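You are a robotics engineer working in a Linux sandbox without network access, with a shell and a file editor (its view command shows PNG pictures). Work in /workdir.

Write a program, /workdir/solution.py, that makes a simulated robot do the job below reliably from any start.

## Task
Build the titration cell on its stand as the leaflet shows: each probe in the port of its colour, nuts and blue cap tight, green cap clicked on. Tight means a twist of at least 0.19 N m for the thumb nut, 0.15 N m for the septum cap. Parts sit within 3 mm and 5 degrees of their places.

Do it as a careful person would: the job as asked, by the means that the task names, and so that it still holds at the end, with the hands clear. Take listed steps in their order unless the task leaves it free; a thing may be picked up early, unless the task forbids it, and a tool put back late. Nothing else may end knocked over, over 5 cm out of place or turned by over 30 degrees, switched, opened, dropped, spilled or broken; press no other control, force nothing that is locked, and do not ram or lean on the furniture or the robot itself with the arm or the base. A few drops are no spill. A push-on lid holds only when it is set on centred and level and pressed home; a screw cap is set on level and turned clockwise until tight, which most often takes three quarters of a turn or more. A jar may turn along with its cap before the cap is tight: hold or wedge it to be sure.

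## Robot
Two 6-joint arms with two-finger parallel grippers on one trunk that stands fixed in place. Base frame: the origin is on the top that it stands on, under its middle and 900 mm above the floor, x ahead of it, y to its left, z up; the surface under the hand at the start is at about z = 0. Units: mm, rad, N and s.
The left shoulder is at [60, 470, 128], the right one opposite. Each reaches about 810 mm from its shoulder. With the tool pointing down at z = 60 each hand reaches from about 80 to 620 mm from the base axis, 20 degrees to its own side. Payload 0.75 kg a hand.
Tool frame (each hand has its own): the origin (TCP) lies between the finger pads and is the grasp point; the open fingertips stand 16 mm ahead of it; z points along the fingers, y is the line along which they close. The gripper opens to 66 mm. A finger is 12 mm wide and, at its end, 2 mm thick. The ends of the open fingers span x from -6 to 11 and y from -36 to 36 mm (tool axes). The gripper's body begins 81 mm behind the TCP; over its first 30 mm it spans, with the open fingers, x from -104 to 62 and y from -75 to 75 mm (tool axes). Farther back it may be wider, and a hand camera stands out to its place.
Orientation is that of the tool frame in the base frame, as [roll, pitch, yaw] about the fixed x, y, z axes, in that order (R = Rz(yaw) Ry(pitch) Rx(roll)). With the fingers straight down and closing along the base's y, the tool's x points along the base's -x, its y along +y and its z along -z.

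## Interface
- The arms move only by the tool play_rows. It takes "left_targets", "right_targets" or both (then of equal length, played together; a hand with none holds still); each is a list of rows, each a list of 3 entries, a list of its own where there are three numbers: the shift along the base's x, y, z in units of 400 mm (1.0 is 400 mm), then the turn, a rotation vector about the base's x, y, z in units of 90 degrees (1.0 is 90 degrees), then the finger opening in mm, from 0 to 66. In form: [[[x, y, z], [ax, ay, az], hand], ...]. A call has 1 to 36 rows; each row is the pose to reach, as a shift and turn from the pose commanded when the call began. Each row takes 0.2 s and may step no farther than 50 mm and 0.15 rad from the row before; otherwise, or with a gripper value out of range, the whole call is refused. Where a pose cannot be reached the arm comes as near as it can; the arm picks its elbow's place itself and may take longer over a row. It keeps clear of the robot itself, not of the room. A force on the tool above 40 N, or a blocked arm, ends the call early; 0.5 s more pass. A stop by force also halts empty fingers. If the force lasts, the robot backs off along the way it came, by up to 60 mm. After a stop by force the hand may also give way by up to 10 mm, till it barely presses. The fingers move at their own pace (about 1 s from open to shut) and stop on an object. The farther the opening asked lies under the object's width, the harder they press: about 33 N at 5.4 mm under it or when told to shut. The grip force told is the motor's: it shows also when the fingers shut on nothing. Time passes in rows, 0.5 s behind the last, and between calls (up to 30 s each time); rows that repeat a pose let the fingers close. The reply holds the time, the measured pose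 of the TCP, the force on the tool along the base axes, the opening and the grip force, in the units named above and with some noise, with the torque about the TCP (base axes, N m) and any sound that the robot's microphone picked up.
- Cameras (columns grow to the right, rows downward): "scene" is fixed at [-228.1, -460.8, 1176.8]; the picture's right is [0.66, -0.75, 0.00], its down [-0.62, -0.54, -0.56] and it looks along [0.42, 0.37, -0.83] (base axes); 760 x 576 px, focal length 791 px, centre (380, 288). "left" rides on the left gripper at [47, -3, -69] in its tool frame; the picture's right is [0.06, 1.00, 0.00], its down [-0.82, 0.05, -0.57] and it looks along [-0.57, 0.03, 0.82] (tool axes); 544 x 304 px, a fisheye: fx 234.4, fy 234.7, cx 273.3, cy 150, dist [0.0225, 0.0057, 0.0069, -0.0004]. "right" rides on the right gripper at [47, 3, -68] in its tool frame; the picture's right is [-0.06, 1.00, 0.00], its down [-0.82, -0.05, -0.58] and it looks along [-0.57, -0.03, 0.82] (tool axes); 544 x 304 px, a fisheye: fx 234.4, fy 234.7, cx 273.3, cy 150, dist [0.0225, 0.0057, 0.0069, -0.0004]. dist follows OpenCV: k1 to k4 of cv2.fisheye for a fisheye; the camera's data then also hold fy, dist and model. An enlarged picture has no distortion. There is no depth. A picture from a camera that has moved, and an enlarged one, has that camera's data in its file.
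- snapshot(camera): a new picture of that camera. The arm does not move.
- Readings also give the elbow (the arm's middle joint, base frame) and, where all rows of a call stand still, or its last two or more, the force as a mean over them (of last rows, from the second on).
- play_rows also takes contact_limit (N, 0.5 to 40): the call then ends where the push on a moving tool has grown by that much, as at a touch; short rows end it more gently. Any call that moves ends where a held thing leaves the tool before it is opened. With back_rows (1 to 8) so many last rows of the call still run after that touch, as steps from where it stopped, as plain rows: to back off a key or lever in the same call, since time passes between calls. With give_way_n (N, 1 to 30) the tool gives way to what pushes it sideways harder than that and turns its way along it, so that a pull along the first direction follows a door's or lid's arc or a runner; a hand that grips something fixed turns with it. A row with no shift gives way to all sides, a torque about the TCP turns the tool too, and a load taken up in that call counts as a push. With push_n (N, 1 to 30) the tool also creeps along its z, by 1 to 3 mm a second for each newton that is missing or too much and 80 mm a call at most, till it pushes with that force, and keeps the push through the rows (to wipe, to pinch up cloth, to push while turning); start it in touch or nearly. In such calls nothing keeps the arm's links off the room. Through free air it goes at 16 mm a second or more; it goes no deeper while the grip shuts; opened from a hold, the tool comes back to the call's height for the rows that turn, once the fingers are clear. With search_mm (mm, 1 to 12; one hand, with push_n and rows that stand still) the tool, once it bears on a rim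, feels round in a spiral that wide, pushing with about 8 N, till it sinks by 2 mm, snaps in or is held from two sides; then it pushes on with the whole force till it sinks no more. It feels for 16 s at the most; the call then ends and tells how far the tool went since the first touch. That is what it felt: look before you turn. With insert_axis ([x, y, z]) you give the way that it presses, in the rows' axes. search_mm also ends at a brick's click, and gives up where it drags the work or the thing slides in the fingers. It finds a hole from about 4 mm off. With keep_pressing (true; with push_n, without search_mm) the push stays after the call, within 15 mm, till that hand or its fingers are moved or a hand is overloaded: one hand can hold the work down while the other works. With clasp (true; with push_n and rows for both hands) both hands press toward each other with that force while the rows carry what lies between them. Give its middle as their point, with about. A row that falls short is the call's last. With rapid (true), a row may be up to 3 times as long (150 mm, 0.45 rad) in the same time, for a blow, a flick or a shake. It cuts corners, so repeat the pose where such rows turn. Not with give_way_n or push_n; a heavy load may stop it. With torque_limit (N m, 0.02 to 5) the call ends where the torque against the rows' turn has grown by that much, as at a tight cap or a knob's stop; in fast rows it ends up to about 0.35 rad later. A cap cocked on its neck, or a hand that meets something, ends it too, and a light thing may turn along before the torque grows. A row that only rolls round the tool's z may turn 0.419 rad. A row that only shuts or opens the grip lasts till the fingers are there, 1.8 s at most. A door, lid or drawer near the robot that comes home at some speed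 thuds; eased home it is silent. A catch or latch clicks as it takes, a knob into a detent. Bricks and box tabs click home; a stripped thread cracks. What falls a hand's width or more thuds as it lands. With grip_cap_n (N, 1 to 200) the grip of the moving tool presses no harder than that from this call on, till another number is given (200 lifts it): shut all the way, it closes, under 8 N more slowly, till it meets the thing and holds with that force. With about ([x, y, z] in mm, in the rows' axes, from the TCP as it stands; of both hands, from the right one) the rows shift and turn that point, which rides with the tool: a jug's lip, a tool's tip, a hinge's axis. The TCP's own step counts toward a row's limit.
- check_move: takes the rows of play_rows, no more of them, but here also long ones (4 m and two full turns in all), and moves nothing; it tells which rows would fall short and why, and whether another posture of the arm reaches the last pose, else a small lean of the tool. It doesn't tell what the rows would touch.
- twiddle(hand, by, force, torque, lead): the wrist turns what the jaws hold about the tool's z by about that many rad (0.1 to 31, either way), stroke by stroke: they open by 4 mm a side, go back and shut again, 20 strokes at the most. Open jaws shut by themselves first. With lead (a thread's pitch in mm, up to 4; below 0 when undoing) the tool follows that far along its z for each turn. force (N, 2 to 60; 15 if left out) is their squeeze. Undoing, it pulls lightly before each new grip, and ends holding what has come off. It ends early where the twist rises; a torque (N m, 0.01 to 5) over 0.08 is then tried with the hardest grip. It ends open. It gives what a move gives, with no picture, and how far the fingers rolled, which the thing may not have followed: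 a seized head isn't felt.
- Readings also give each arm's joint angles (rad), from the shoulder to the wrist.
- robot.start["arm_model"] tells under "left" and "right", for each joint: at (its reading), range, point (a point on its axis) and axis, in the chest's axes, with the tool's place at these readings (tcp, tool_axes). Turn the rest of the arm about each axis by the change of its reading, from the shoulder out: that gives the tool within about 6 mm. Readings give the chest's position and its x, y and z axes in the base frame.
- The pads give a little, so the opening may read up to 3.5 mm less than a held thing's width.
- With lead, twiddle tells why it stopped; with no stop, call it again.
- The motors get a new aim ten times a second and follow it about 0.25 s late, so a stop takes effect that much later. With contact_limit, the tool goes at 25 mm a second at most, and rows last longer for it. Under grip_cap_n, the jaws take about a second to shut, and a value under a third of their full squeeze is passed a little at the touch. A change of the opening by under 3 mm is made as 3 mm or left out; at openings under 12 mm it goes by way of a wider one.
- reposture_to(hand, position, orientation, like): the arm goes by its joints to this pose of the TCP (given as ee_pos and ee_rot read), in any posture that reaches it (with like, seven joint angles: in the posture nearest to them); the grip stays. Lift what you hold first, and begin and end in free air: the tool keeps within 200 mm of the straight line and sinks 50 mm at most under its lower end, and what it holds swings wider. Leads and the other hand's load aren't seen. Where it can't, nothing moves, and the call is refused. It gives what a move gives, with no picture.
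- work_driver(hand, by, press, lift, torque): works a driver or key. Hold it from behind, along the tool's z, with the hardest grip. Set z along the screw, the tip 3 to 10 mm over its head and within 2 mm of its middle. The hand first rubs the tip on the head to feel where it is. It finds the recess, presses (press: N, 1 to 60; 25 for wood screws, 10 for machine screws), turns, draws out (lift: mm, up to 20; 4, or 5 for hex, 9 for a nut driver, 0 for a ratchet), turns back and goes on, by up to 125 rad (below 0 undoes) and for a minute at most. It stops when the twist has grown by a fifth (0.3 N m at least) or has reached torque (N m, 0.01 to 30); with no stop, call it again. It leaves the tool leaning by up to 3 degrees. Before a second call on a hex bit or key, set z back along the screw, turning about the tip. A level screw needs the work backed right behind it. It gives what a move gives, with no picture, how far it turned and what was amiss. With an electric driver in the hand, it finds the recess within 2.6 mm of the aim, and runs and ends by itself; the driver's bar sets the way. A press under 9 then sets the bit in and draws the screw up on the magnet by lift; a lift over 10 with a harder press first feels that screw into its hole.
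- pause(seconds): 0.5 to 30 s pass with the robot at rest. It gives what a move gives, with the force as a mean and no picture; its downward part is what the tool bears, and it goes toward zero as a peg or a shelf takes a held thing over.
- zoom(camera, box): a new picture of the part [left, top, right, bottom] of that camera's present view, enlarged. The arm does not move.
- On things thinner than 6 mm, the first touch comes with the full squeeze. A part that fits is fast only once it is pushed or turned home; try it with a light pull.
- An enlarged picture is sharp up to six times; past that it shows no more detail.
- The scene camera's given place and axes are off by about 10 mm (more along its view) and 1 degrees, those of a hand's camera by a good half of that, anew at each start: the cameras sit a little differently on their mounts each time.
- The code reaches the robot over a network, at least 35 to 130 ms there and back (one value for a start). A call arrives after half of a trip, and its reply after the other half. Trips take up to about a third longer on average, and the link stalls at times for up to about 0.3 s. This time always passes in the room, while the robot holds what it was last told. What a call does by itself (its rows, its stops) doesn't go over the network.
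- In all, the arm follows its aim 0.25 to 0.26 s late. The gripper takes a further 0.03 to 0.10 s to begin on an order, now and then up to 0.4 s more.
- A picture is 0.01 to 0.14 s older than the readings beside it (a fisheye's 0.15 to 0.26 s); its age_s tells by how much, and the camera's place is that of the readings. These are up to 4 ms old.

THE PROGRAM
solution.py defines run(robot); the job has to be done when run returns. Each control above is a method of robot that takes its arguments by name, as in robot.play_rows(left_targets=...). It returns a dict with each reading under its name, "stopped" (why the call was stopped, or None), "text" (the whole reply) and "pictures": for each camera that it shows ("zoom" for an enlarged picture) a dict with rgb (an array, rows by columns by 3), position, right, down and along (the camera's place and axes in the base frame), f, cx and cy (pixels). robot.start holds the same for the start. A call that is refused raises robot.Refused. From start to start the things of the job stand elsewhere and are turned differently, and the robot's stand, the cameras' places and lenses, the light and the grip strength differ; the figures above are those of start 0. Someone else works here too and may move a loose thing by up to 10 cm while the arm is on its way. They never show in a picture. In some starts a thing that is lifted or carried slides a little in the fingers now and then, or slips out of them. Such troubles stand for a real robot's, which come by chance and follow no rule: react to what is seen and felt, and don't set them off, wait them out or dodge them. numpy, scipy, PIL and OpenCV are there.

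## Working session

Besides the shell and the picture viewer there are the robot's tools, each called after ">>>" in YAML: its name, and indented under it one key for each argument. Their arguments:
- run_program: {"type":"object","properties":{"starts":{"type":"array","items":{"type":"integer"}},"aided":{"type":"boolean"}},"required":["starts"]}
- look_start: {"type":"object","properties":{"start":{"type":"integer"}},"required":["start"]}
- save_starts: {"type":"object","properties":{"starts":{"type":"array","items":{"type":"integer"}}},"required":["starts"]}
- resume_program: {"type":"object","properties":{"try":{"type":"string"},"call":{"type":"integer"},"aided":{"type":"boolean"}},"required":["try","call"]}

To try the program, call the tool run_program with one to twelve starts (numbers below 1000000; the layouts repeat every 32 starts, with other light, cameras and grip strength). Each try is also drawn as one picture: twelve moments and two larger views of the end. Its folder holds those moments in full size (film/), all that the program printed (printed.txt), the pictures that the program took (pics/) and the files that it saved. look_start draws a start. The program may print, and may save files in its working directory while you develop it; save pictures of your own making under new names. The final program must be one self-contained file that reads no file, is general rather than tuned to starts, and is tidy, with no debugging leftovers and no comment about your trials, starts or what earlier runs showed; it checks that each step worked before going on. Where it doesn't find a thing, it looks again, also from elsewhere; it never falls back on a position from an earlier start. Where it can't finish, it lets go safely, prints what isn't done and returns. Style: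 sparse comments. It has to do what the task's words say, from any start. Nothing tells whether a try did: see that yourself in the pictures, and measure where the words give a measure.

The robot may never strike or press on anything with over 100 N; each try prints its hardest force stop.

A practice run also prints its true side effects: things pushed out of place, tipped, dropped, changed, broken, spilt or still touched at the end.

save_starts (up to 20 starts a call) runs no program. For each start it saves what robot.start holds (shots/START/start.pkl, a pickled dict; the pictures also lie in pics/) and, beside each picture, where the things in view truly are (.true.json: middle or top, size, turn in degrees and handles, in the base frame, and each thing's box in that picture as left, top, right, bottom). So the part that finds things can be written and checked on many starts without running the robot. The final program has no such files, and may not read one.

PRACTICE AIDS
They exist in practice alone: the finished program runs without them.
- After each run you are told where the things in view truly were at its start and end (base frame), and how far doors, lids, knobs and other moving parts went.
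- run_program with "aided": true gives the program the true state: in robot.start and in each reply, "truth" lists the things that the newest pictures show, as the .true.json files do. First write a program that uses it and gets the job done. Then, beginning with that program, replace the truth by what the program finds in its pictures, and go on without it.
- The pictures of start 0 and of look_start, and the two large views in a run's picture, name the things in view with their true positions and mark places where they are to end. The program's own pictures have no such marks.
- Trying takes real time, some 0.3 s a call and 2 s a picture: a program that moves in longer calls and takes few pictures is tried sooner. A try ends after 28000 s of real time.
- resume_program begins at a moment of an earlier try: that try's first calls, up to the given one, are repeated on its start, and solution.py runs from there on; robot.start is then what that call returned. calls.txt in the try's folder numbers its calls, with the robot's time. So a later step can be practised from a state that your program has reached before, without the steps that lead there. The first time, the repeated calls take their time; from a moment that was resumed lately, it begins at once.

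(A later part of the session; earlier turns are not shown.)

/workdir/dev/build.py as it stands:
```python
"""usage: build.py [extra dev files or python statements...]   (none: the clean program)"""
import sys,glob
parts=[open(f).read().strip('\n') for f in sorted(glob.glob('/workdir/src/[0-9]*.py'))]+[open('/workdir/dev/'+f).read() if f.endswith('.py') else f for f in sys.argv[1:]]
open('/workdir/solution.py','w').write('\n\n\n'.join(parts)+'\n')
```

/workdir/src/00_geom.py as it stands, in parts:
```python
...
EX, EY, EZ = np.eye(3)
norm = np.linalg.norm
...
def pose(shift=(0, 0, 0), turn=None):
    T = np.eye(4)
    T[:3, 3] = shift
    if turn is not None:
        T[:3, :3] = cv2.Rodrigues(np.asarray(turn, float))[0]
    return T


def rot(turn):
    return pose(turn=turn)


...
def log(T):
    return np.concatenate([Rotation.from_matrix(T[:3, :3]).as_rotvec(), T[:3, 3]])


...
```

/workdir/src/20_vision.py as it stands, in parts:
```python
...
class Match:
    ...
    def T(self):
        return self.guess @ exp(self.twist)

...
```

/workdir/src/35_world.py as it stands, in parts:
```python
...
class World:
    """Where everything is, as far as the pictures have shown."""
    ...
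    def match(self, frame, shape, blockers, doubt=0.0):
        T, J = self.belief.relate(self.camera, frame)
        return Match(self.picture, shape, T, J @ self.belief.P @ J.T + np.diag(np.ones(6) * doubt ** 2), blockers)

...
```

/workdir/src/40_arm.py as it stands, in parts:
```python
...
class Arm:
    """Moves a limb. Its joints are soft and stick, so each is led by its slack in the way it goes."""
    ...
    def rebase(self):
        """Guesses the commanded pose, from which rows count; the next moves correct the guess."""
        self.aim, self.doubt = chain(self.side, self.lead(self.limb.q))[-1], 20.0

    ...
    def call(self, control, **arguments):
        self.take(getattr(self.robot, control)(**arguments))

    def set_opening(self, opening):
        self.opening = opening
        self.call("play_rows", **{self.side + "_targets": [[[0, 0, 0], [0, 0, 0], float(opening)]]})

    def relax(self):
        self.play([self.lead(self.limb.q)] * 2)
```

>>> resume_program:
  try: "011_start8"
  call: 151
  aided: true

```text
start 8: the program ran to its end; ended at 1227 s after 292 calls; force stops 1, the hardest at 40 N; side effects: kfc collar on the floor; kfc drain is still touched; picture: runs/013_start8/film.png
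truly, at the start (base frame, mm): cell stirrer stand middle [180.0, 132.0, 77.0], turned 87.0 degrees; centring ring middle [466.0, 238.0, 8.0], turned -153.0 degrees; glass titration cell middle [275.0, 350.0, 41.0], turned -100.0 degrees; stirring cross middle [355.0, 181.0, 6.0], turned -124.0 degrees; seal ring middle [219.0, 502.0, 6.0], turned 140.0 degrees; cell head middle [444.0, 431.0, 16.0], turned -50.0 degrees; rubber septum middle [281.0, 256.0, 7.0], turned -135.0 degrees; drying tube middle [420.0, -70.0, 101.0], turned -90.0 degrees; platinum electrode middle [420.0, -170.0, 67.0], turned -90.0 degrees; dosing tip middle [420.0, -120.0, 63.0], turned -90.0 degrees; drain tube middle [420.0, -20.0, 63.0], turned -90.0 degrees; thumb nut middle [284.0, -9.0, 13.0], turned -112.0 degrees; thumb nut middle [184.0, -71.0, 9.0], turned -78.0 degrees; thumb nut middle [251.0, -263.0, 9.0], turned -109.0 degrees; septum cap middle [499.0, 60.0, 11.0], turned -3.0 degrees; vent cap middle [540.0, -72.0, 10.0], turned 133.0 degrees
truly, at the end (base frame, mm): cell stirrer stand middle [187.0, 123.0, 77.0], turned 81.0 degrees; centring ring middle [188.0, 123.0, 46.0], turned 108.0 degrees; glass titration cell middle [188.0, 123.0, 80.0], turned -145.0 degrees; stirring cross middle [187.0, 121.0, 49.0], turned -140.0 degrees; seal ring middle [189.0, 122.0, 120.0], turned 75.0 degrees; cell head middle [176.0, 124.0, 142.0], turned 81.0 degrees; rubber septum middle [187.0, 150.0, 150.0], turned -152.0 degrees; drying tube middle [419.0, -70.0, 101.0], turned -90.0 degrees; platinum electrode middle [420.0, -170.0, 67.0], turned -90.0 degrees; dosing tip middle [159.0, -55.0, 7.0], turned 45.0 degrees; drain tube middle [193.0, 141.0, 193.0], turned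 -158.0 degrees; thumb nut middle [211.0, 61.0, 147.0], turned -71.0 degrees; thumb nut middle [229.0, 174.0, 149.0], turned -165.0 degrees; thumb nut middle [251.0, -263.0, 9.0], turned -109.0 degrees; vent cap middle [540.0, -72.0, 10.0], turned 133.0 degrees; probe holder middle [340.0, -95.0, 37.0], turned -90.0 degrees
Not done: stopped in row 8 (left hand): the force on the tool passed its limit at 40 N (the readings are from after the stop); the commanded pose is now the measured one
calls 443 cpu 37 real 1767
```

```bash
cd /workdir; sed -e 's/left joints allow.*//; s/right joints allow.*//' runs/013_start8/log.txt | cut -c1-260 | head -170
```

```text
151 STEP nut real 302
151 trouble no arm can bring the nut to its place
151 trouble no arm can bring the nut to its place
151 trouble no arm can bring the nut to its place
151 trouble no arm can bring the nut to its place
151 SKIPPED nut the nut could not be fitted
151 STEP nut real 311
151 PICK nut left tilt 0 [287.79 -11.23  12.09] cpu 9
152    . play l 26 t294 p [286.1 -10.5  94.9] F [-3.5  8.   0.1] w 44.40 0.00  
153    # l f455 fing95/0 rack100/1 nut82/0
153       nut true [284.  -9.  13.] tilt0 z[4.0, 21.0] est-true [ 3.8 -2.1 -0.9] | stand e [ 3.4 -1.6  0.7]
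154    . play l 6 t296 p [286.5  -8.3  47.1] F [ 0.8 -1.8  2.7] w 44.40 0.10  
155    # l f462 fing99/0 rack100/0!(10) nut88/0
155       nut true [284.  -9.  13.] tilt0 z[4.0, 21.0] est-true [ 3.7 -2.1 -0.9] | stand e [ 3.4 -1.6  0.7]
156    . play l 5 t298 p [284.7  -8.4  24. ] F [ 1.  -0.8  2.9] w 44.40 0.00  
157    . play l 1 t299 p [284.2  -8.5  23.5] F [ 2.  -5.   8.7] w 24.20 33.40  
158    . play l 8 t301 p [284.7  -8.3  92.8] F [ 1.7 -1.6 -3.5] w 24.20 33.10  
158 PLACE nut [213.57  71.82 140.7 ]
159    . play l 10 t304 p [213.5  74.9 200.4] F [ 2.  -7.9  0.4] w 24.20 33.00  
160    # l f438 stan69/0!(12) rack100/0!(9) head100/0 nut88/1
160       nut true [211.  73. 190.] tilt0 z[181.0, 199.0] est-true [ 3.2 -1.3  0.1] inhand [-0.1  0.  -0.2  0.7 -0.9  0.6] | stand e [ 3.4 -1.6  0.7]
161    . play l 4 t306 p [212.8  75.3 181.4] F [ 3.1 -5.7  1.9] w 24.20 32.70  
162    # l f372 stan74/0!(6) rack100/0 head100/0 nut86/0
162       nut true [211.  74. 171.] tilt0 z[162.0, 180.0] est-true [ 2.3 -1.7  0.3] inhand [-0.2  0.1 -0.2  0.7 -1.   0.6] | stand e [ 3.4 -1.6  0.7]
163    # s f4340 stan60/0 head98/1 cent43/0!(8) glas14/0!(13)
163       nut true [211.  74. 171.] tilt0 z[162.0, 180.0] est-true [ 2.2 -1.7  0.2] inhand [-0.2  0.1 -0.2  0.7 -1.   0.6] | stand e [ 3.4 -1.6  0.7]
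164    . play l 3 t308 p [212.3  75.3 177.2] F [-0.4 -1.3  2.2] w 24.20 32.60  
165    . play l 3 t309 p [213.4  75.5 175.7] F [-1.6  5.7 -1.6] w 24.20 32.80  
166    . play l 5 t310 p [212.5  75.  165.5] F [-0.4  1.1  0.8] w 24.20 33.10  
166 entered 6.23
167    . play l 5 t312 p [212.4  75.  163.7] F [-0.1  0.  16.8] w 24.20 32.70  
167 seated 4.46
168    . play l 2 t313 p [212.5  75.  163.8] F [-1.8  4.3 -1.3] w 24.20 32.70  
169    . twid l 0 t379 p [212.8  73.9 160.1] F [ 0.6 -1.3  0.2] w 38.20 0.10  fingers rolled: 14.329 | strokes: 8
169 twiddled 141.81 t: 379.2
left_ee_pos: [212.8, 73.9, 160.1]
left_ee_rot: [-3.122, -0.023, -0.651]
left_ft_force: [0.6, -1.3, 0.2]
left_mean force: [0.66, -1.92, 0.48]
left_moment: [-0.03, -0.02, 0.01]
left_width: 38.2
left_grasp_force: 0.1
left_joint angles: [1.216, 0.23, 0.0, 1.497, -0.03, 1.405, -2.573]
left_elbow: [104.0, 352.0, 407.0]
right_ee_pos: [180.4, -672.1, 315.9]
right_ee_rot: [3.121, -0.014, 2.037]
right_ft_force: [0.4, 0.2, 0.1]
right_mean force: [-0.11, -0.2, 0.11]
right_moment: [0.0, -0.02, 0.0]
right_width: 66.0
right_grasp_force: 0.0
right_joint angles: [-1.052, -0.358, 0.0, 1.639, 0.023, 1.874, 0.058]
right_elbow: [34.9, -426.9, 430.1]
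chest position: [0.0, 0.0, 128.1]
chest axes: [[1.0, 0.0, 0.0], [0.0, 1.0, 0.0], [0.0, 0.0, 1.0]]
fingers rolled: 14.329
strokes: 8 dict_keys(['stopped', 'text', 't', 'left_ee_pos', 'left_ee_rot', 'left_ft_force', 'left_mean force', 'left_moment', 'left_width', 'left_grasp_force', 'left_joint angles', 'left_elbow', 'right_ee_pos', 'right_ee_rot', 'right_ft_force', 'right_mean fo
170    . twid l 0 t443 p [212.9  73.8 156. ] F [-0.8 -0.9 -0.1] w 59.30 0.00  fingers rolled: 10.001 | strokes: 6
170 twiddled 137.72 t: 443.1
left_ee_pos: [212.9, 73.8, 156.0]
left_ee_rot: [-3.123, -0.022, -0.628]
left_ft_force: [-0.8, -0.9, -0.1]
left_mean force: [0.16, -0.55, -0.19]
left_moment: [-0.04, -0.04, 0.02]
left_width: 59.3
left_grasp_force: 0.0
left_joint angles: [1.215, 0.234, 0.0, 1.506, -0.03, 1.393, -2.55]
left_elbow: [104.1, 350.0, 406.1]
right_ee_pos: [180.6, -671.9, 315.9]
right_ee_rot: [3.122, -0.016, 2.038]
right_ft_force: [0.2, -0.3, 0.0]
right_mean force: [-0.09, 0.05, 0.0]
right_moment: [0.01, 0.0, -0.01]
right_width: 66.0
right_grasp_force: 0.2
right_joint angles: [-1.051, -0.358, 0.0, 1.639, 0.021, 1.874, 0.059]
right_elbow: [34.9, -426.9, 430.1]
chest position: [0.0, 0.0, 128.1]
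chest axes: [[1.0, 0.0, 0.0], [0.0, 1.0, 0.0], [0.0, 0.0, 1.0]]
fingers rolled: 10.001
strokes: 6 dict_keys(['stopped', 'text', 't', 'left_ee_pos', 'left_ee_rot', 'left_ft_force', 'left_mean force', 'left_moment', 'left_width', 'left_grasp_force', 'left_joint angles', 'left_elbow', 'right_ee_pos', 'right_ee_rot', 'right_ft_force', 'right_mean fo
171    . twid l 0 t520 p [212.2  75.2 156.1] F [-1.4  2.  -0.7] w 66.00 0.10  fingers rolled: 12.566 | strokes: 5
171 twiddled 137.86 t: 520.5
left_ee_pos: [212.2, 75.2, 156.1]
left_ee_rot: [-3.124, -0.014, -0.607]
left_ft_force: [-1.4, 2.0, -0.7]
left_mean force: [-1.04, 2.78, -1.56]
left_moment: [-0.02, 0.03, -0.05]
left_width: 66.0
left_grasp_force: 0.1
left_joint angles: [1.213, 0.234, 0.0, 1.506, -0.023, 1.4, -2.531]
left_elbow: [103.9, 351.1, 406.1]
right_ee_pos: [180.6, -671.8, 315.9]
right_ee_rot: [3.122, -0.016, 2.038]
right_ft_force: [0.0, -1.2, 0.2]
right_mean force: [-0.14, -0.03, 0.07]
right_moment: [-0.03, -0.02, 0.0]
right_width: 66.0
right_grasp_force: 0.1
right_joint angles: [-1.051, -0.358, 0.0, 1.639, 0.021, 1.874, 0.059]
right_elbow: [34.9, -426.9, 430.1]
chest position: [0.0, 0.0, 128.1]
chest axes: [[1.0, 0.0, 0.0], [0.0, 1.0, 0.0], [0.0, 0.0, 1.0]]
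fingers rolled: 12.566
strokes: 5 dict_keys(['stopped', 'text', 't', 'left_ee_pos', 'left_ee_rot', 'left_ft_force', 'left_mean force', 'left_moment', 'left_width', 'left_grasp_force', 'left_joint angles', 'left_elbow', 'right_ee_pos', 'right_ee_rot', 'right_ft_force', 'right_mean fo
172    . twid l 0 t583 p [216.2  72.2 154.3] F [ 1.4 -4.5  1.6] w 57.50 0.10  fingers rolled: 6.545 | strokes: 6
172 twiddled 136.01 t: 583.2
left_ee_pos: [216.2, 72.2, 154.3]
left_ee_rot: [-3.121, -0.026, -0.716]
left_ft_force: [1.4, -4.5, 1.6]
left_mean force: [1.21, -4.55, 1.48]
left_moment: [-0.03, 0.04, 0.01]
left_width: 57.5
left_grasp_force: 0.1
left_joint angles: [1.211, 0.241, 0.0, 1.503, -0.031, 1.386, -2.641]
left_elbow: [105.1, 349.0, 404.9]
right_ee_pos: [180.6, -671.8, 315.9]
right_ee_rot: [3.122, -0.016, 2.037]
right_ft_force: [-0.2, 0.3, 0.4]
right_mean force: [0.07, -0.17, -0.08]
right_moment: [-0.01, -0.03, -0.01]
right_width: 66.0
right_grasp_force: 0.0
right_joint angles: [-1.051, -0.358, 0.0, 1.639, 0.021, 1.874, 0.059]
right_elbow: [34.9, -426.9, 430.1]
chest position: [0.0, 0.0, 128.1]
chest axes: [[1.0, 0.0, 0.0], [0.0, 1.0, 0.0], [0.0, 0.0, 1.0]]
fingers rolled: 6.545
strokes: 6 dict_keys(['stopped', 'text', 't', 'left_ee_pos', 'left_ee_rot', 'left_ft_force', 'left_mean force', 'left_moment', 'left_width', 'left_grasp_force', 'left_joint angles', 'left_elbow', 'right_ee_pos', 'right_ee_rot', 'right_ft_force', 'right_mean fo
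173    . play l 1 t584 p [216.9  72.5 154.3] F [ 0.2 -0.6  0.2] w 34.50 0.00  
174    . play l 5 t586 p [217.8  73.4 194.2] F [ 0.6  0.6 -3.8] w 34.50 0.00  
175    # l f335 fing99/0 stan80/0 rack100/2 sept99/4 nut97/0 head75/16 nut75/3
175       nut true [210.  73. 147.] tilt0 z[138.0, 155.0] est-true [ 2.6 -0.9 -1.3] | stand e [ 3.5 -1.8  0.7]
176    # s f4382 stan61/0 head76/10 cent50/0!(7) glas7/0!(14) nut64/5
176       nut true [210.  73. 147.] tilt0 z[138.0, 155.0] est-true [ 3.1 -1.5 -1.1] | stand e [ 3.5 -1.7  0.7]
176 ended True [   0.49   -0.76 -159.54   -0.43   -0.27   -3.39]
176 STEP nut real 821
176 PICK nut left tilt 11 [187.16 -73.47   8.26] cpu 11
177    . play l 22 t592 p [194.  -52.8 112.1] F [-2.7  7.1 -1.4] w 44.40 0.00  
178    . play l 6 t594 p [188.  -69.7  92. ] F [-0.5  4.2  0. ] w 44.40 0.10  
179    # l f440 fing100/0 nut91/1
179       nut true [184. -71.   9.] tilt0 z[0.0, 17.0] est-true [ 3.2 -2.4 -0.7] | stand e [ 3.5 -1.6  0.7]
180    . play l 6 t596 p [186.  -66.7  42.6] F [-0.5 -1.3  2.3] w 44.40 0.10  
181    # l f461 fing100/0 nut92/0
181       nut true [184. -71.   9.] tilt0 z[0.0, 17.0] est-true [ 3.2 -2.3 -0.7] | stand e [ 3.5 -1.6  0.7]
182    . play l 5 t598 p [184.5 -68.2  21. ] F [ 0.9 -0.1  2.1] w 44.40 0.10  
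183    . play l 1 t599 p [184.4 -68.3  19.9] F [0.7 0.  5.1] w 23.20 33.40  
184    . play l 8 t601 p [184.7 -68.7  89.4] F [ 0.7 -3.6 -2.3] w 23.20 32.50  
184 PLACE nut [372. 108.   0.]
185    . play l 20 t606 p [369.1 111.6  89.4] F [ 2.9 -3.6 -2. ] w 23.20 33.20  
186    # l f490 rack94/2 blue100/2 gree100/0 nut97/1
186       nut true [370. 110.  78.] tilt0 z[69.0, 86.0] est-true [ 3.5 -2.1  0.8] inhand [-0.4  0.1 -0.1 -0.2 -0.9  0.7] | stand e [ 3.5 -1.5  0.7]
187    . play l 7 t608 p [366.4 111.2  47.4] F [0.4 0.5 2.7] w 23.20 33.20  
188    # l f397 rack100/1!(9) blue100/2 nut98/0
188       nut true [368. 110.  35.] tilt1 z[26.0, 44.0] est-true [ 3.2 -1.9  1.6] inhand [-0.5  0.1 -0.1 -0.2 -1.1  0.6] | stand e [ 3.5 -1.5  0.7]
189    . play l 4 t610 p [365.7 111.1  27.6] F [ 1.2 -1.1  2.3] w 23.20 33.00  
190    . play l 4 t611 p [366.9 110.6  20.6] F [-1.6 -0.2  7.7] w 23.20 32.70  
190 seated 1.85
191    . play l 2 t612 p [367.1 110.5  20.6] F [ 0.8 -0.4 -1.1] w 23.20 33.00  
192    . play l 1 t614 p [366.8 110.2  20.7] F [ 0.5 -0.2 -0.9] w 34.30 0.00  
193    . play l 7 t616 p [367.1 109.8  89.2] F [ 0.1 -1.1 -4.7] w 34.30 0.00  
194    # l f487 fing89/0 rack84/1 blue100/0 nut90/0
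194       nut true [369. 109.   9.] tilt0 z[0.0, 17.0] est-true [ 3.1 -1.3  1. ] | stand e [ 3.5 -1.5  0.7]
195    # s f4557 stan69/0!(9) rack89/1 blue98/2 nut98/1 head99/13!(11) nut80/1
195       nut true [369. 109.   9.] tilt0 z[0.0, 17.0] est-true [ 3.4 -1.8  0.1] | stand e [ 3.5 -1.5  0.7]
195 ended True [ 0.53  0.04 -0.22 -0.51 -0.68  0.6 ]
195 PICK nut left tilt 0 [372.41 107.18   9.1 ] cpu 12
196    . play l 6 t618 p [371.2 109.2  90.2] F [-3.7  6.  -1.1] w 44.20 0.00  
197    # l f464 fing99/0 rack92/1!(12) blue100/0 nut89/0
197       nut true [369. 109.   9.] tilt0 z[0.0, 17.0] est-true [ 3.5 -1.8 -0.1] | stand e [ 3.4 -1.5  0.7]
```

View /workdir/runs/013_start8/film.png

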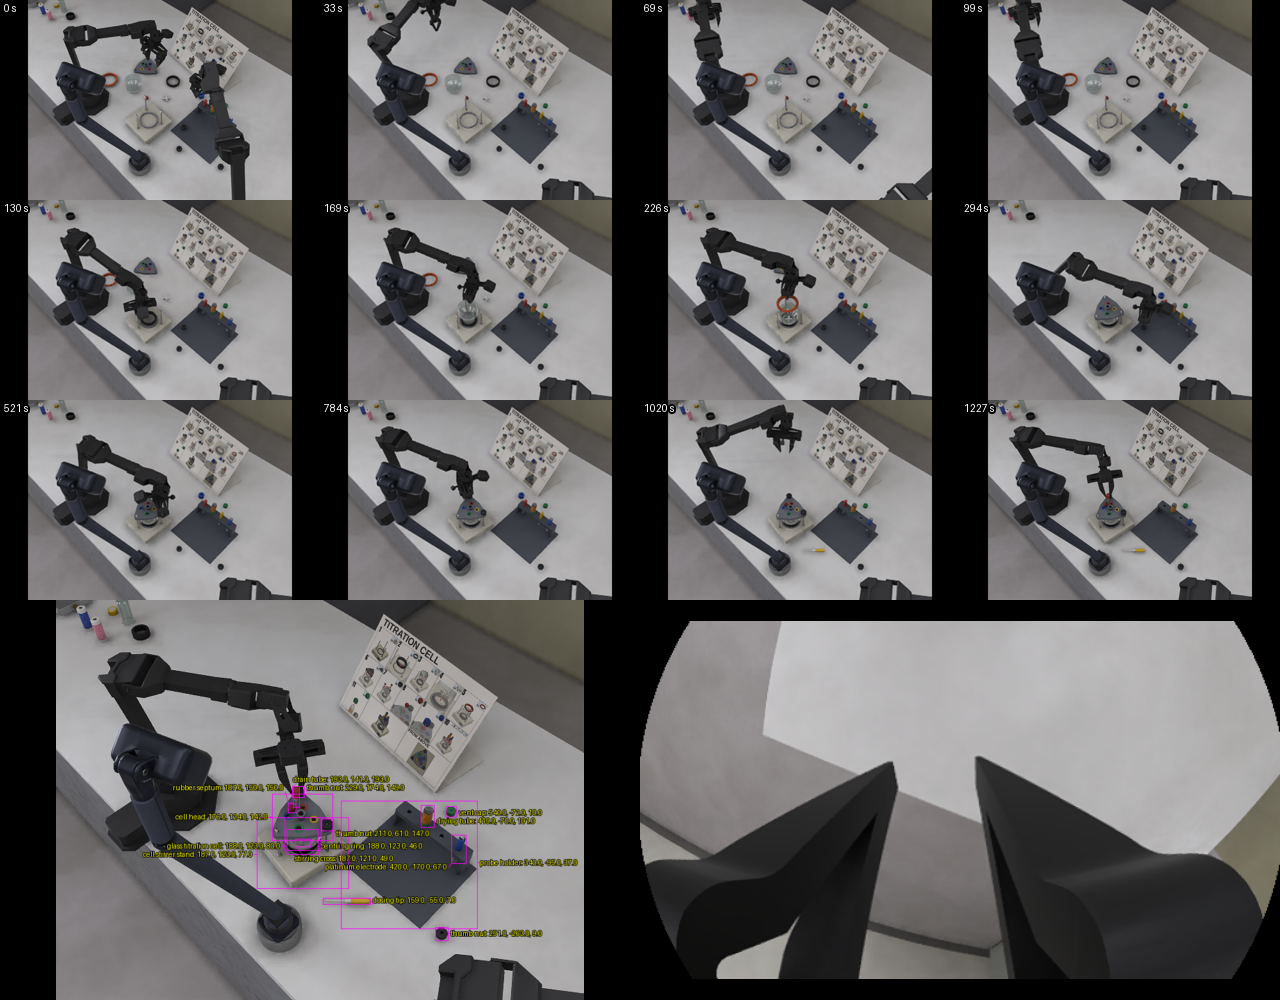

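```bash
cd /workdir && cat > dev/lg.sh <<'E'
#!/bin/bash
# usage: lg.sh RUN FROM TO [width]
awk -v a=$2 -v b=$3 '$1+0>=a && $1+0<=b && $1 ~ /^[0-9]+$/' /workdir/runs/$1/log.txt | sed -e 's/left joints allow.*//; s/right joints allow.*//; s/  */ /g; s/\[ /[/g; s/ \]/]/g' | cut -c1-${4:-210}
E
chmod +x dev/lg.sh; dev/lg.sh 013_start8 203 300
```

```text
203 . play l 13 t629 p [221. 190.2 200.6] F [3.1 -5.8 1.2] w 23.20 32.90 
204 # l f443 stan65/2 sept100/0 head89/9 nut89/0
204 nut true [218. 189. 191.] tilt1 z[182.0, 199.0] est-true [2.2 -1.3 -1.3] inhand [-0.1 0.1 0.1 0. -0.3 0.3] | stand e [3.4 -1.5 0.7]
205 . play l 4 t630 p [217.7 188.7 183.3] F [0.1 -0.2 2.4] w 23.20 33.10 
206 # l f377 stan76/0 rack95/0!(13) sept100/1 head82/4 cent4/0!(6) glas2/0!(11) nut81/0
206 nut true [215. 187. 173.] tilt1 z[165.0, 182.0] est-true [2.1 -0.5 -0.5] inhand [-0.2 0. 0.1 0. -0.3 0.4] | stand e [3.4 -1.4 0.7]
207 # s f4557 head92/3 nut100/1!(11) nut95/0
207 nut true [215. 187. 173.] tilt1 z[165.0, 182.0] est-true [2.1 -0.5 -0.5] inhand [-0.2 0. 0.1 0. -0.3 0.4] | stand e [3.4 -1.4 0.7]
208 . play l 3 t632 p [219. 189. 176.8] F [0.1 -0.5 3.2] w 23.20 33.00 
209 . play l 5 t634 p [219.1 189.2 166.3] F [0.6 -1. 3.] w 23.20 32.70 
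209 entered 6.51
210 . play l 5 t636 p [218.8 189.1 163.5] F [-0.8 1.5 19.1] w 23.20 33.00 
210 seated 3.73
211 . play l 2 t636 p [218.8 189. 163.5] F [0.5 -1.2 0.8] w 23.00 32.90 
212 . twid l 0 t700 p [219.6 189.3 160.5] F [-0.5 0.1 0.] w 36.60 0.20 fingers rolled: 18.326 | strokes: 7
212 twiddled 141.98 t: 700.2
213 . twid l 0 t784 p [213.4 184.6 155.9] F [-2. 1.5 2.8] w 0.00 3.90 the grip shut on nothing fingers rolled: 9.425 | strokes: 4
213 twiddled 137.69 t: 784.3
214 . twid l 0 t786 p [213.4 184.6 155.9] F [-1.7 1.5 2.5] w 0.00 3.30 the jaws are shut, and hold nothing fingers rolled: 0.0 | strokes: 0
214 twiddled 137.69 t: 786.5
215 . twid l 0 t789 p [213.4 184.6 155.9] F [-2.4 2.3 2.9] w 0.00 3.60 the jaws are shut, and hold nothing fingers rolled: 0.0 | strokes: 0
215 twiddled 137.69 t: 788.6
216 . play l 1 t790 p [216.3 186.5 156.3] F [-2.6 3.1 -0.4] w 34.00 0.10 
217 . play l 5 t792 p [218.3 185.6 196.9] F [1. -0.7 -2.5] w 34.00 0.00 
218 # l f386 fing97/0 stan17/8!(9) rack96/0 blue100/0 sept100/0 head7/0!(65) nut17/1!(100)
218 nut true [229. 174. 149.] tilt0 z[141.0, 158.0] est-true [-16. 7.5 -2.5] | stand e [-3.6 7.6 0.7]
219 # s f4468 head7/0!(73) nut14/0!(75) nut15/0!(100)
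219 nut true [229. 174. 149.] tilt0 z[141.0, 158.0] est-true [-16. 7.5 -2.5] | stand e [-3.6 7.6 0.7]
219 ended False [0.35 0.93 34.44 -7.63 0.48 -2.59]
219 STEP septum real 1219
219 PICK septum left tilt 0 [284.52 254.84 6.64] cpu 13
220 . play l 13 t795 p [287.2 258.9 92.1] F [0.4 0.3 2.6] w 40.90 0.10 
221 # l f484 fing100/0 sept100/0
221 septum true [281. 256. 7.] tilt0 z[0.0, 14.0] est-true [3.5 -1.2 -0.4] | stand e [-3.6 7.6 0.7]
222 . play l 6 t797 p [284.9 257. 38.2] F [1.1 -0.8 3.] w 40.90 0.00 
223 # l f496 fing100/0 sept100/1
223 septum true [281. 256. 7.] tilt0 z[0.0, 14.0] est-true [3.5 -1.2 -0.4] | stand e [-3.6 7.5 0.7]
224 . play l 4 t799 p [284.7 256.8 21.9] F [0.7 0.3 3.3] w 40.90 0.10 
225 . play l 1 t800 p [284.6 256.8 21.4] F [1.3 -1.3 2.8] w 17.20 33.20 
226 . play l 8 t802 p [285.8 257.2 90.8] F [0.7 -0.3 -3.9] w 17.20 32.80 
226 PLACE septum [183.08 130.27 151.23]
227 . play l 18 t807 p [185.4 132.9 207.1] F [-0.9 5.1 -3.] w 17.20 33.00 
228 # l f485 stan22/0!(5) head12/0!(66) sept80/0 nut20/8!(83) nut27/2!(100)
228 septum true [180. 134. 193.] tilt0 z[186.0, 200.0] est-true [3.5 -1.6 -0.6] inhand [-0.2 -0.7 -0. -0.1 0.1 0.4] | stand e [-3.6 7.5 0.7]
229 . play l 4 t809 p [184.6 130.1 188.2] F [0. 0.9 2.7] w 17.20 33.00 
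230 # l f404 stan35/2!(5) head11/0!(64) sept80/0 nut29/11!(100) nut23/3!(97)
230 septum true [180. 132. 174.] tilt1 z[167.0, 181.0] est-true [2.9 -1.9 -0.6] inhand [-0.5 -1.3 -0. -0. 0. 0.3] | stand e [-3.6 7.5 0.7]
231 # s f4557 stan9/0!(19) head10/0!(66) cent11/0!(5) glas14/1!(13) nut11/0!(100)
231 septum true [180. 132. 174.] tilt1 z[167.0, 181.0] est-true [2.9 -1.9 -0.6] inhand [-0.5 -1.3 -0. -0. 0. 0.3] | stand e [-3.6 7.5 0.7]
232 . play l 3 t810 p [185.4 130.1 182.6] F [-0.5 -1. 2.] w 17.20 33.20 
233 . play l 3 t812 p [184.8 130.9 182.2] F [2.3 -6.1 1.] w 17.20 32.90 
234 . play l 5 t813 p [184.5 130.9 179.1] F [-1.4 1.9 16.4] w 17.20 33.40 
234 entered 6.18
235 . play l 10 t816 p [184.7 130.8 178.9] F [0.3 2.3 36.7] w 17.20 33.00 
235 seated 6.03
236 . play l 2 t817 p [184.7 130.7 179.] F [-1.8 3. -2.2] w 17.20 33.00 
237 . play l 1 t818 p [184.8 130.6 179.1] F [-0.9 0.4 -0.9] w 27.40 0.10 
238 . play l 5 t820 p [185.4 129.8 212.1] F [-0.7 -0.1 -3.4] w 27.40 0.10 
239 # l f423 fing96/0 stan25/1!(7) head9/0!(82) sept8/0!(100) nut20/8!(78) nut26/2!(98)
239 septum true [170. 146. 149.] tilt126 z[133.0, 164.0] est-true [13. -15.8 15.4] | stand e [-3.6 7.5 0.7]
240 # s f4557 stan11/0!(18) head10/0!(75) glas18/1!(11) sept9/1!(60) nut13/0!(100)
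240 septum true [170. 146. 149.] tilt126 z[133.0, 164.0] est-true [13. -15.8 15.4] | stand e [-3.6 7.5 0.7]
240 ended False [-0.69 -0.61 0.31 -0.03 -0.13 6.12]
240 STEP blue cap real 1271
240 PICK blue cap left tilt 11 [503.02 58.28 10.59] cpu 14
241 . play l 19 t825 p [500.6 59.2 93.2] F [-6.9 6.9 -0.7] w 49.20 0.00 
242 # l f412 fing99/0 blue92/1 gree100/0
242 blue cap true [499. 60. 11.] tilt0 z[0.0, 21.0] est-true [4. -1.7 -0.4] | stand e [-3.6 7.6 0.7]
243 . play l 6 t827 p [498.8 60. 48.4] F [1.2 -0.7 2.7] w 49.20 0.00 
244 # l f414 fing100/0 blue92/0 gree100/0
244 blue cap true [499. 60. 11.] tilt0 z[0.0, 21.0] est-true [4. -1.7 -0.4] | stand e [-3.6 7.5 0.7]
245 . play l 5 t829 p [497.5 59.4 20.] F [1.2 -1.8 2.1] w 49.20 0.10 
246 . play l 3 t830 p [497.7 60.8 19.] F [4. -4.1 -3.3] w 49.20 0.00 
247 . play l 3 t832 p [498.5 61.4 21.] F [2.6 -1.8 -3.8] w 49.20 0.00 
248 . play l 3 t833 p [497.9 59.6 21.2] F [-2.7 2.6 1.1] w 49.20 0.00 
249 . play l 1 t834 p [497.3 58.9 21.6] F [-2.6 1.7 1.] w 29.00 33.70 
250 . play l 8 t837 p [497.1 59.6 90.1] F [2. -0.9 -3.9] w 29.00 32.60 
250 PLACE blue cap [438. 130. 0.]
251 . play l 12 t840 p [433.4 131.5 90.4] F [6.4 -4.9 -0.6] w 29.00 33.10 
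252 # l f482 gree100/0 blue87/3
252 blue cap true [434. 130. 80.] tilt0 z[69.0, 90.0] est-true [4. -1.2 -0.3] inhand [0.2 -0.4 -0. 0.3 -0.2 0.1] | stand e [-3.6 7.5 0.7]
253 . play l 7 t842 p [432.5 132.4 49.2] F [-0.2 -0.3 3.] w 29.00 33.00 
254 # l f360 gree100/5 blue89/0
254 blue cap true [434. 131. 38.] tilt0 z[27.0, 48.0] est-true [3.3 -0.8 0.6] inhand [0.2 -0.5 -0. 0.3 -0.3 0.1] | stand e [-3.6 7.6 0.7]
255 . play l 4 t844 p [432.8 131.9 29.7] F [-0.1 0.2 2.2] w 29.00 33.10 
256 . play l 4 t845 p [433.8 131.3 21.3] F [-0.6 -0.1 5.5] w 29.00 33.20 
256 seated 0.95
257 . play l 2 t846 p [433.8 131.3 21.3] F [-0.5 1. -2.3] w 29.00 32.80 
258 . play l 1 t847 p [434.2 130.9 21.6] F [-0.5 0. -0.5] w 39.10 0.10 
259 . play l 7 t849 p [434.6 130.3 91.2] F [0.2 -0.7 -3.5] w 39.10 0.10 
260 # l f380 fing93/0 blue93/0 gree100/2
260 blue cap true [435. 130. 11.] tilt0 z[0.0, 21.0] est-true [3.9 -0.6 -0.1] | stand e [-3.6 7.6 0.7]
261 # s f4557 rack84/4!(11) blue100/1 nut24/2!(37) drai100/1
261 blue cap true [435. 130. 11.] tilt0 z[0.0, 21.0] est-true [4.4 -1.4 -0.7] | stand e [-3.6 7.6 0.7]
261 ended True [0.21 0.15 0.47 1.38 -1.41 -0.32]
261 PICK blue cap left tilt 0 [439.41 128.55 10.28] cpu 14
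262 . play l 8 t852 p [438.2 130.1 90.] F [-6.4 4.4 -0.6] w 49.00 0.00 
263 # l f424 fing100/0 blue92/1
263 blue cap true [435. 130. 11.] tilt0 z[0.0, 21.0] est-true [4.3 -1.4 -0.7] | stand e [-3.7 7.6 0.7]
264 . play l 6 t854 p [436.3 130.5 44.5] F [-0.9 0.9 0.8] w 49.00 0.00 
265 # l f431 fing100/0 blue90/0
265 blue cap true [435. 130. 11.] tilt0 z[0.0, 21.0] est-true [4.3 -1.4 -0.7] | stand e [-3.7 7.6 0.7]
266 . play l 5 t856 p [437. 129.9 21.2] F [0.9 -0.5 2.8] w 49.00 0.20 
267 . play l 3 t857 p [436.7 130. 19.8] F [1.5 -1.7 2.1] w 49.00 0.10 
268 . play l 1 t858 p [435.7 131. 18.9] F [-2.4 2.9 2.9] w 29.00 33.20 
269 . play l 8 t861 p [435.8 131.2 88.2] F [0.8 -1.5 -3.3] w 29.00 33.40 
269 PLACE blue cap [183.03 130.38 146.22]
270 . play l 18 t865 p [183.4 133.9 212.9] F [3. -5.4 1.9] w 29.00 32.70 
271 # l f427 stan27/5!(9) rack100/0!(7) head11/0!(61) blue85/0 sept3/0!(28) nut20/7!(100) nut26/7!(47)
271 blue cap true [180. 132. 205.] tilt0 z[194.0, 216.0] est-true [3.5 -1.6 -0.] inhand [-0.8 -0.9 -0.1 1.2 -1.1 0.8] | stand e [-3.6 7.6 0.7]
272 . play l 5 t867 p [183.3 134.5 192.3] F [0.2 -0.7 3.1] w 29.00 32.90 
273 # l f357 stan18/0!(9) rack93/0 head11/0!(60) blue86/0 nut20/8!(100) nut28/4!(78)
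273 blue cap true [180. 133. 184.] tilt1 z[173.0, 195.0] est-true [3.1 -1.9 -0.5] inhand [-0.8 -1.1 -0.1 1.3 -1.2 0.6] | stand e [-3.7 7.6 0.7]
274 # s f4143 stan13/0!(22) head9/0!(69) cent9/0!(6) glas17/0!(13) blue91/0!(8) nut14/0!(100)
274 blue cap true [180. 133. 184.] tilt1 z[173.0, 195.0] est-true [3.1 -1.9 -0.5] inhand [-0.8 -1.1 -0.1 1.3 -1.2 0.6] | stand e [-3.7 7.6 0.7]
275 . play l 3 t869 p [183.5 134.7 187.7] F [-0.1 -0.3 2.8] w 29.00 33.20 
276 . play l 5 t870 p [183.4 134.5 176.3] F [0.5 -1. 4.2] w 29.00 33.30 
276 entered 11.08
277 . play l 6 t872 p [183.7 133.4 175.3] F [-0.7 2.2 22.2] w 29.00 33.00 
277 seated 10.15
278 . play l 2 t873 p [183.7 133.3 175.4] F [0.7 -2.4 2.9] w 29.00 33.30 
279 . twid l 0 t896 p [183.8 133.1 175.1] F [0.3 -2.8 2.] w 0.00 19.40 the grip shut on nothing heard: thud, thud | fingers rolled: 2.793 | strokes: 2
279 twiddled 156.34 t: 896.5
280 . twid l 0 t899 p [183.8 133.2 174.9] F [1.6 -2.8 1.5] w 0.00 19.20 the jaws are shut, and hold nothing fingers rolled: 0.0 | strokes: 0
280 twiddled 156.14 t: 898.7
281 . twid l 0 t901 p [183.8 133.4 174.4] F [-0.1 -1.4 1.5] w 0.00 19.50 the jaws are shut, and hold nothing fingers rolled: 0.0 | strokes: 0
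281 twiddled 155.64 t: 900.9
282 . twid l 0 t903 p [183.7 133.5 174.3] F [0.3 -1.5 0.8] w 0.00 19.30 the jaws are shut, and hold nothing fingers rolled: 0.0 | strokes: 0
282 twiddled 155.52 t: 903.0
283 . play l 1 t904 p [183.3 133.4 174.5] F [-0.1 0.4 -1.] w 39.10 0.00 
284 . play l 5 t906 p [183.9 133.4 220.3] F [0.1 -0.8 -3.] w 39.10 0.10 
285 # l f318 fing100/0 stan14/1!(18) rack76/0 head10/0!(78) blue10/0!(100) nut17/7!(100) nut19/2!(100)
285 blue cap true [-1053. 2310. -884.] tilt90 z[-902.0, -867.0] est-true [1234.9 -2180.1 1050.] | stand e [-3.7 7.6 0.7]
286 # s f4143 stan10/0!(25) head8/0!(74) cent9/0!(7) glas10/1!(13) blue8/5!(75) nut17/0!(100)
286 blue cap true [-1053. 2310. -884.] tilt90 z[-902.0, -867.0] est-true [1234.9 -2180.1 1050.] | stand e [-3.7 7.6 0.7]
286 ended False [-1.48 -1.25 -86.8 -1.04 -0.99 9.21]
286 STEP dosing tip real 1394
286 PICK dosing tip right tilt 23 [423.66 -122.08 63.35] cpu 21
287 . play l 26 t919 p [360.4 431.9 269.2] F [5.1 -0.7 1.3] w 39.10 0.20 
288 . play l 23 t924 p [195.6 671.2 310.4] F [2.8 3.3 3.6] w 39.10 0.00 
289 . play l 6 t926 p [176.3 677. 312.5] F [2.1 2.7 1.4] w 39.10 0.10 
290 . play r 30 t932 p [434.3 -150.6 200.6] F [-5. -3.9 -1.8] w 26.00 0.00 
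291 . play r 5 t934 p [420.3 -122.3 195.9] F [-4.7 -4.6 -1.3] w 26.00 0.00 
292 # r f475 fing85/1 rack100/0!(11) gree100/0 drai100/0 dosi100/0 dryi83/2
292 dosing tip true [420. -120. 63.] tilt0 z[8.0, 118.0] est-true [3.6 -2.1 0.4] | stand e [-3.7 7.6 0.7]
293 . play r 6 t936 p [420.5 -124.7 144.7] F [0.2 0.4 2.1] w 26.00 0.00 
294 # r f475 fing90/0 rack94/0!(11) gree100/0 drai100/0 dosi100/0 elec97/1 dryi77/1
294 dosing tip true [420. -120. 63.] tilt0 z[8.0, 118.0] est-true [3.6 -2.1 0.5] | stand e [-3.7 7.6 0.7]
295 . play r 6 t938 p [420.4 -124.4 113.] F [1. 0.7 2.7] w 26.00 0.00 
296 . play r 1 t940 p [419.4 -125.4 111.2] F [-4.2 -2.9 0.3] w 12.90 33.00 
297 . play r 8 t942 p [418.7 -124.4 190.3] F [0.8 0.8 -3.5] w 12.90 33.60 
297 PLACE dosing tip [130. -24. 0.]
298 . play r 23 t947 p [129.3 -27. 187.8] F [-0.2 0. 2.2] w 12.90 33.00 
299 # r f491 stan16/0!(17) glas14/0!(8) cros18/0!(87) dosi92/2
299 dosing tip true [127. -23. 138.] tilt0 z[83.0, 194.0] est-true [3.7 -0.5 0.6] inhand [-0.1 0.2 -0.3 -1.2 0.7 2.6] | stand e [-3.7 7.6 0.7]
300 . play r 10 t950 p [130.6 -26.5 132.6] F [0.9 1. 2.3] w 12.90 33.20 
```

```bash
cd /workdir && cat > dev/e7.py <<'E'
import pickle,re
np.set_printoptions(suppress=True, precision=3, linewidth=200)
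def run(robot):
    W=World(); a=Arm(robot,W.limbs['left']); a.opening=0; f=open('log.txt','w'); n=[0]
    def P(*x): print(*x,file=f,flush=True)
    def truth():
        r=robot.snapshot(camera='scene'); t=r['truth']; p=a.limb.T[:3,3]
        nut=min((u for u in t if u['name']=='thumb nut'),key=lambda u:norm(np.array(u['centre'])-p)); st=[u for u in t if 'stand' in u['name']][0]
        if not n[0]: P(nut); n[0]=1
        return 'nut',nut['centre'],nut['yaw'],nut['foot_top_z'],'stand',st['centre'],st['yaw']
    def show(tag,tr=True):
        r=a.reply; extra=[l for l in r['text'].split('\n') if not re.match(r'(t|left_.*|right_.*|chest.*|stopped):|\w+ joints allow',l)]
        P(tag,'t',r['t'],'q5 %.3f'%a.limb.q[5],r['left_ee_pos'],'F',r['left_ft_force'],'M',r['left_moment'],r['left_width'],r['left_grasp_force'],r['stopped'],extra,*(truth() if tr else ()))
    def roll(by,step,sink=0.,hold=0,**k):
        m=int(np.ceil(abs(by)/step)); z=a.aim[:3,2]
        rows=[[[0,0,-sink*(i+1)/m/400],(z*by*(i+1)/m/(np.pi/2)).tolist(),float(a.opening)] for i in range(m)]
        a.call('play_rows',left_targets=rows+rows[-1:]*hold,**k)
        if a.reply['stopped']: a.rebase()
        else: a.aim=pose(-EZ*sink)@a.aim@rot(EZ*by)
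        return a.reply['stopped']
    show('start')
    for s in range(7):
        a.set_opening(34); show('open',0)
        try: roll(-2.7-a.limb.q[5],.4)
        except Exception as e: P('refused',e); roll(-2.7-a.limb.q[5],.15)
        show('back',0)
        a.set_opening(0); show('shut')
        for k in range(4):
            st=roll(1.3,.1,1.3/6.28,torque_limit=.1); show('turn')
            if st: break
        if st: break
    for k in range(14):
        roll(.03,.015,hold=1); show('more')
        if abs(a.reply['left_moment'][2])>.45: break
    a.relax(); show('relax'); a.set_opening(34); show('open')
E
python dev/build.py e7.py
```

```text
(no output)
```

>>> resume_program:
  try: "013_start8"
  call: 168
  aided: true

```text
start 8: the program ran to its end; ended at 475 s after 117 calls; force stops 0; side effects: none; picture: runs/014_start8/film.png
truly, at the start (base frame, mm): cell stirrer stand middle [180.0, 132.0, 77.0], turned 87.0 degrees; centring ring middle [466.0, 238.0, 8.0], turned -153.0 degrees; glass titration cell middle [275.0, 350.0, 41.0], turned -100.0 degrees; stirring cross middle [355.0, 181.0, 6.0], turned -124.0 degrees; seal ring middle [219.0, 502.0, 6.0], turned 140.0 degrees; cell head middle [444.0, 431.0, 16.0], turned -50.0 degrees; rubber septum middle [281.0, 256.0, 7.0], turned -135.0 degrees; drying tube middle [420.0, -70.0, 101.0], turned -90.0 degrees; platinum electrode middle [420.0, -170.0, 67.0], turned -90.0 degrees; dosing tip middle [420.0, -120.0, 63.0], turned -90.0 degrees; drain tube middle [420.0, -20.0, 63.0], turned -90.0 degrees; thumb nut middle [284.0, -9.0, 13.0], turned -112.0 degrees; thumb nut middle [184.0, -71.0, 9.0], turned -78.0 degrees; thumb nut middle [251.0, -263.0, 9.0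], turned -109.0 degrees; septum cap middle [499.0, 60.0, 11.0], turned -3.0 degrees; vent cap middle [540.0, -72.0, 10.0], turned 133.0 degrees
truly, at the end (base frame, mm): cell stirrer stand middle [180.0, 132.0, 77.0], turned 87.0 degrees; centring ring middle [181.0, 133.0, 46.0], turned 114.0 degrees; glass titration cell middle [181.0, 133.0, 79.0], turned -139.0 degrees; stirring cross middle [181.0, 130.0, 48.0], turned -134.0 degrees; seal ring middle [181.0, 133.0, 119.0], turned 81.0 degrees; cell head middle [168.0, 133.0, 141.0], turned 87.0 degrees; rubber septum middle [281.0, 256.0, 7.0], turned -135.0 degrees; drying tube middle [420.0, -70.0, 101.0], turned -90.0 degrees; platinum electrode middle [420.0, -170.0, 67.0], turned -90.0 degrees; dosing tip middle [420.0, -120.0, 63.0], turned -90.0 degrees; drain tube middle [420.0, -20.0, 63.0], turned -90.0 degrees; thumb nut middle [211.0, 74.0, 148.0], turned -58.0 degrees; thumb nut middle [184.0, -71.0, 9.0], turned -78.0 degrees; thumb nut middle [251.0, -263.0, 9.0], turned -109.0 degrees; septum cap middle [499.0, 60.0, 11.0], turned -3.0 degrees; vent cap middle [540.0, -72.0, 10.0], turned 133.0 degrees
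```

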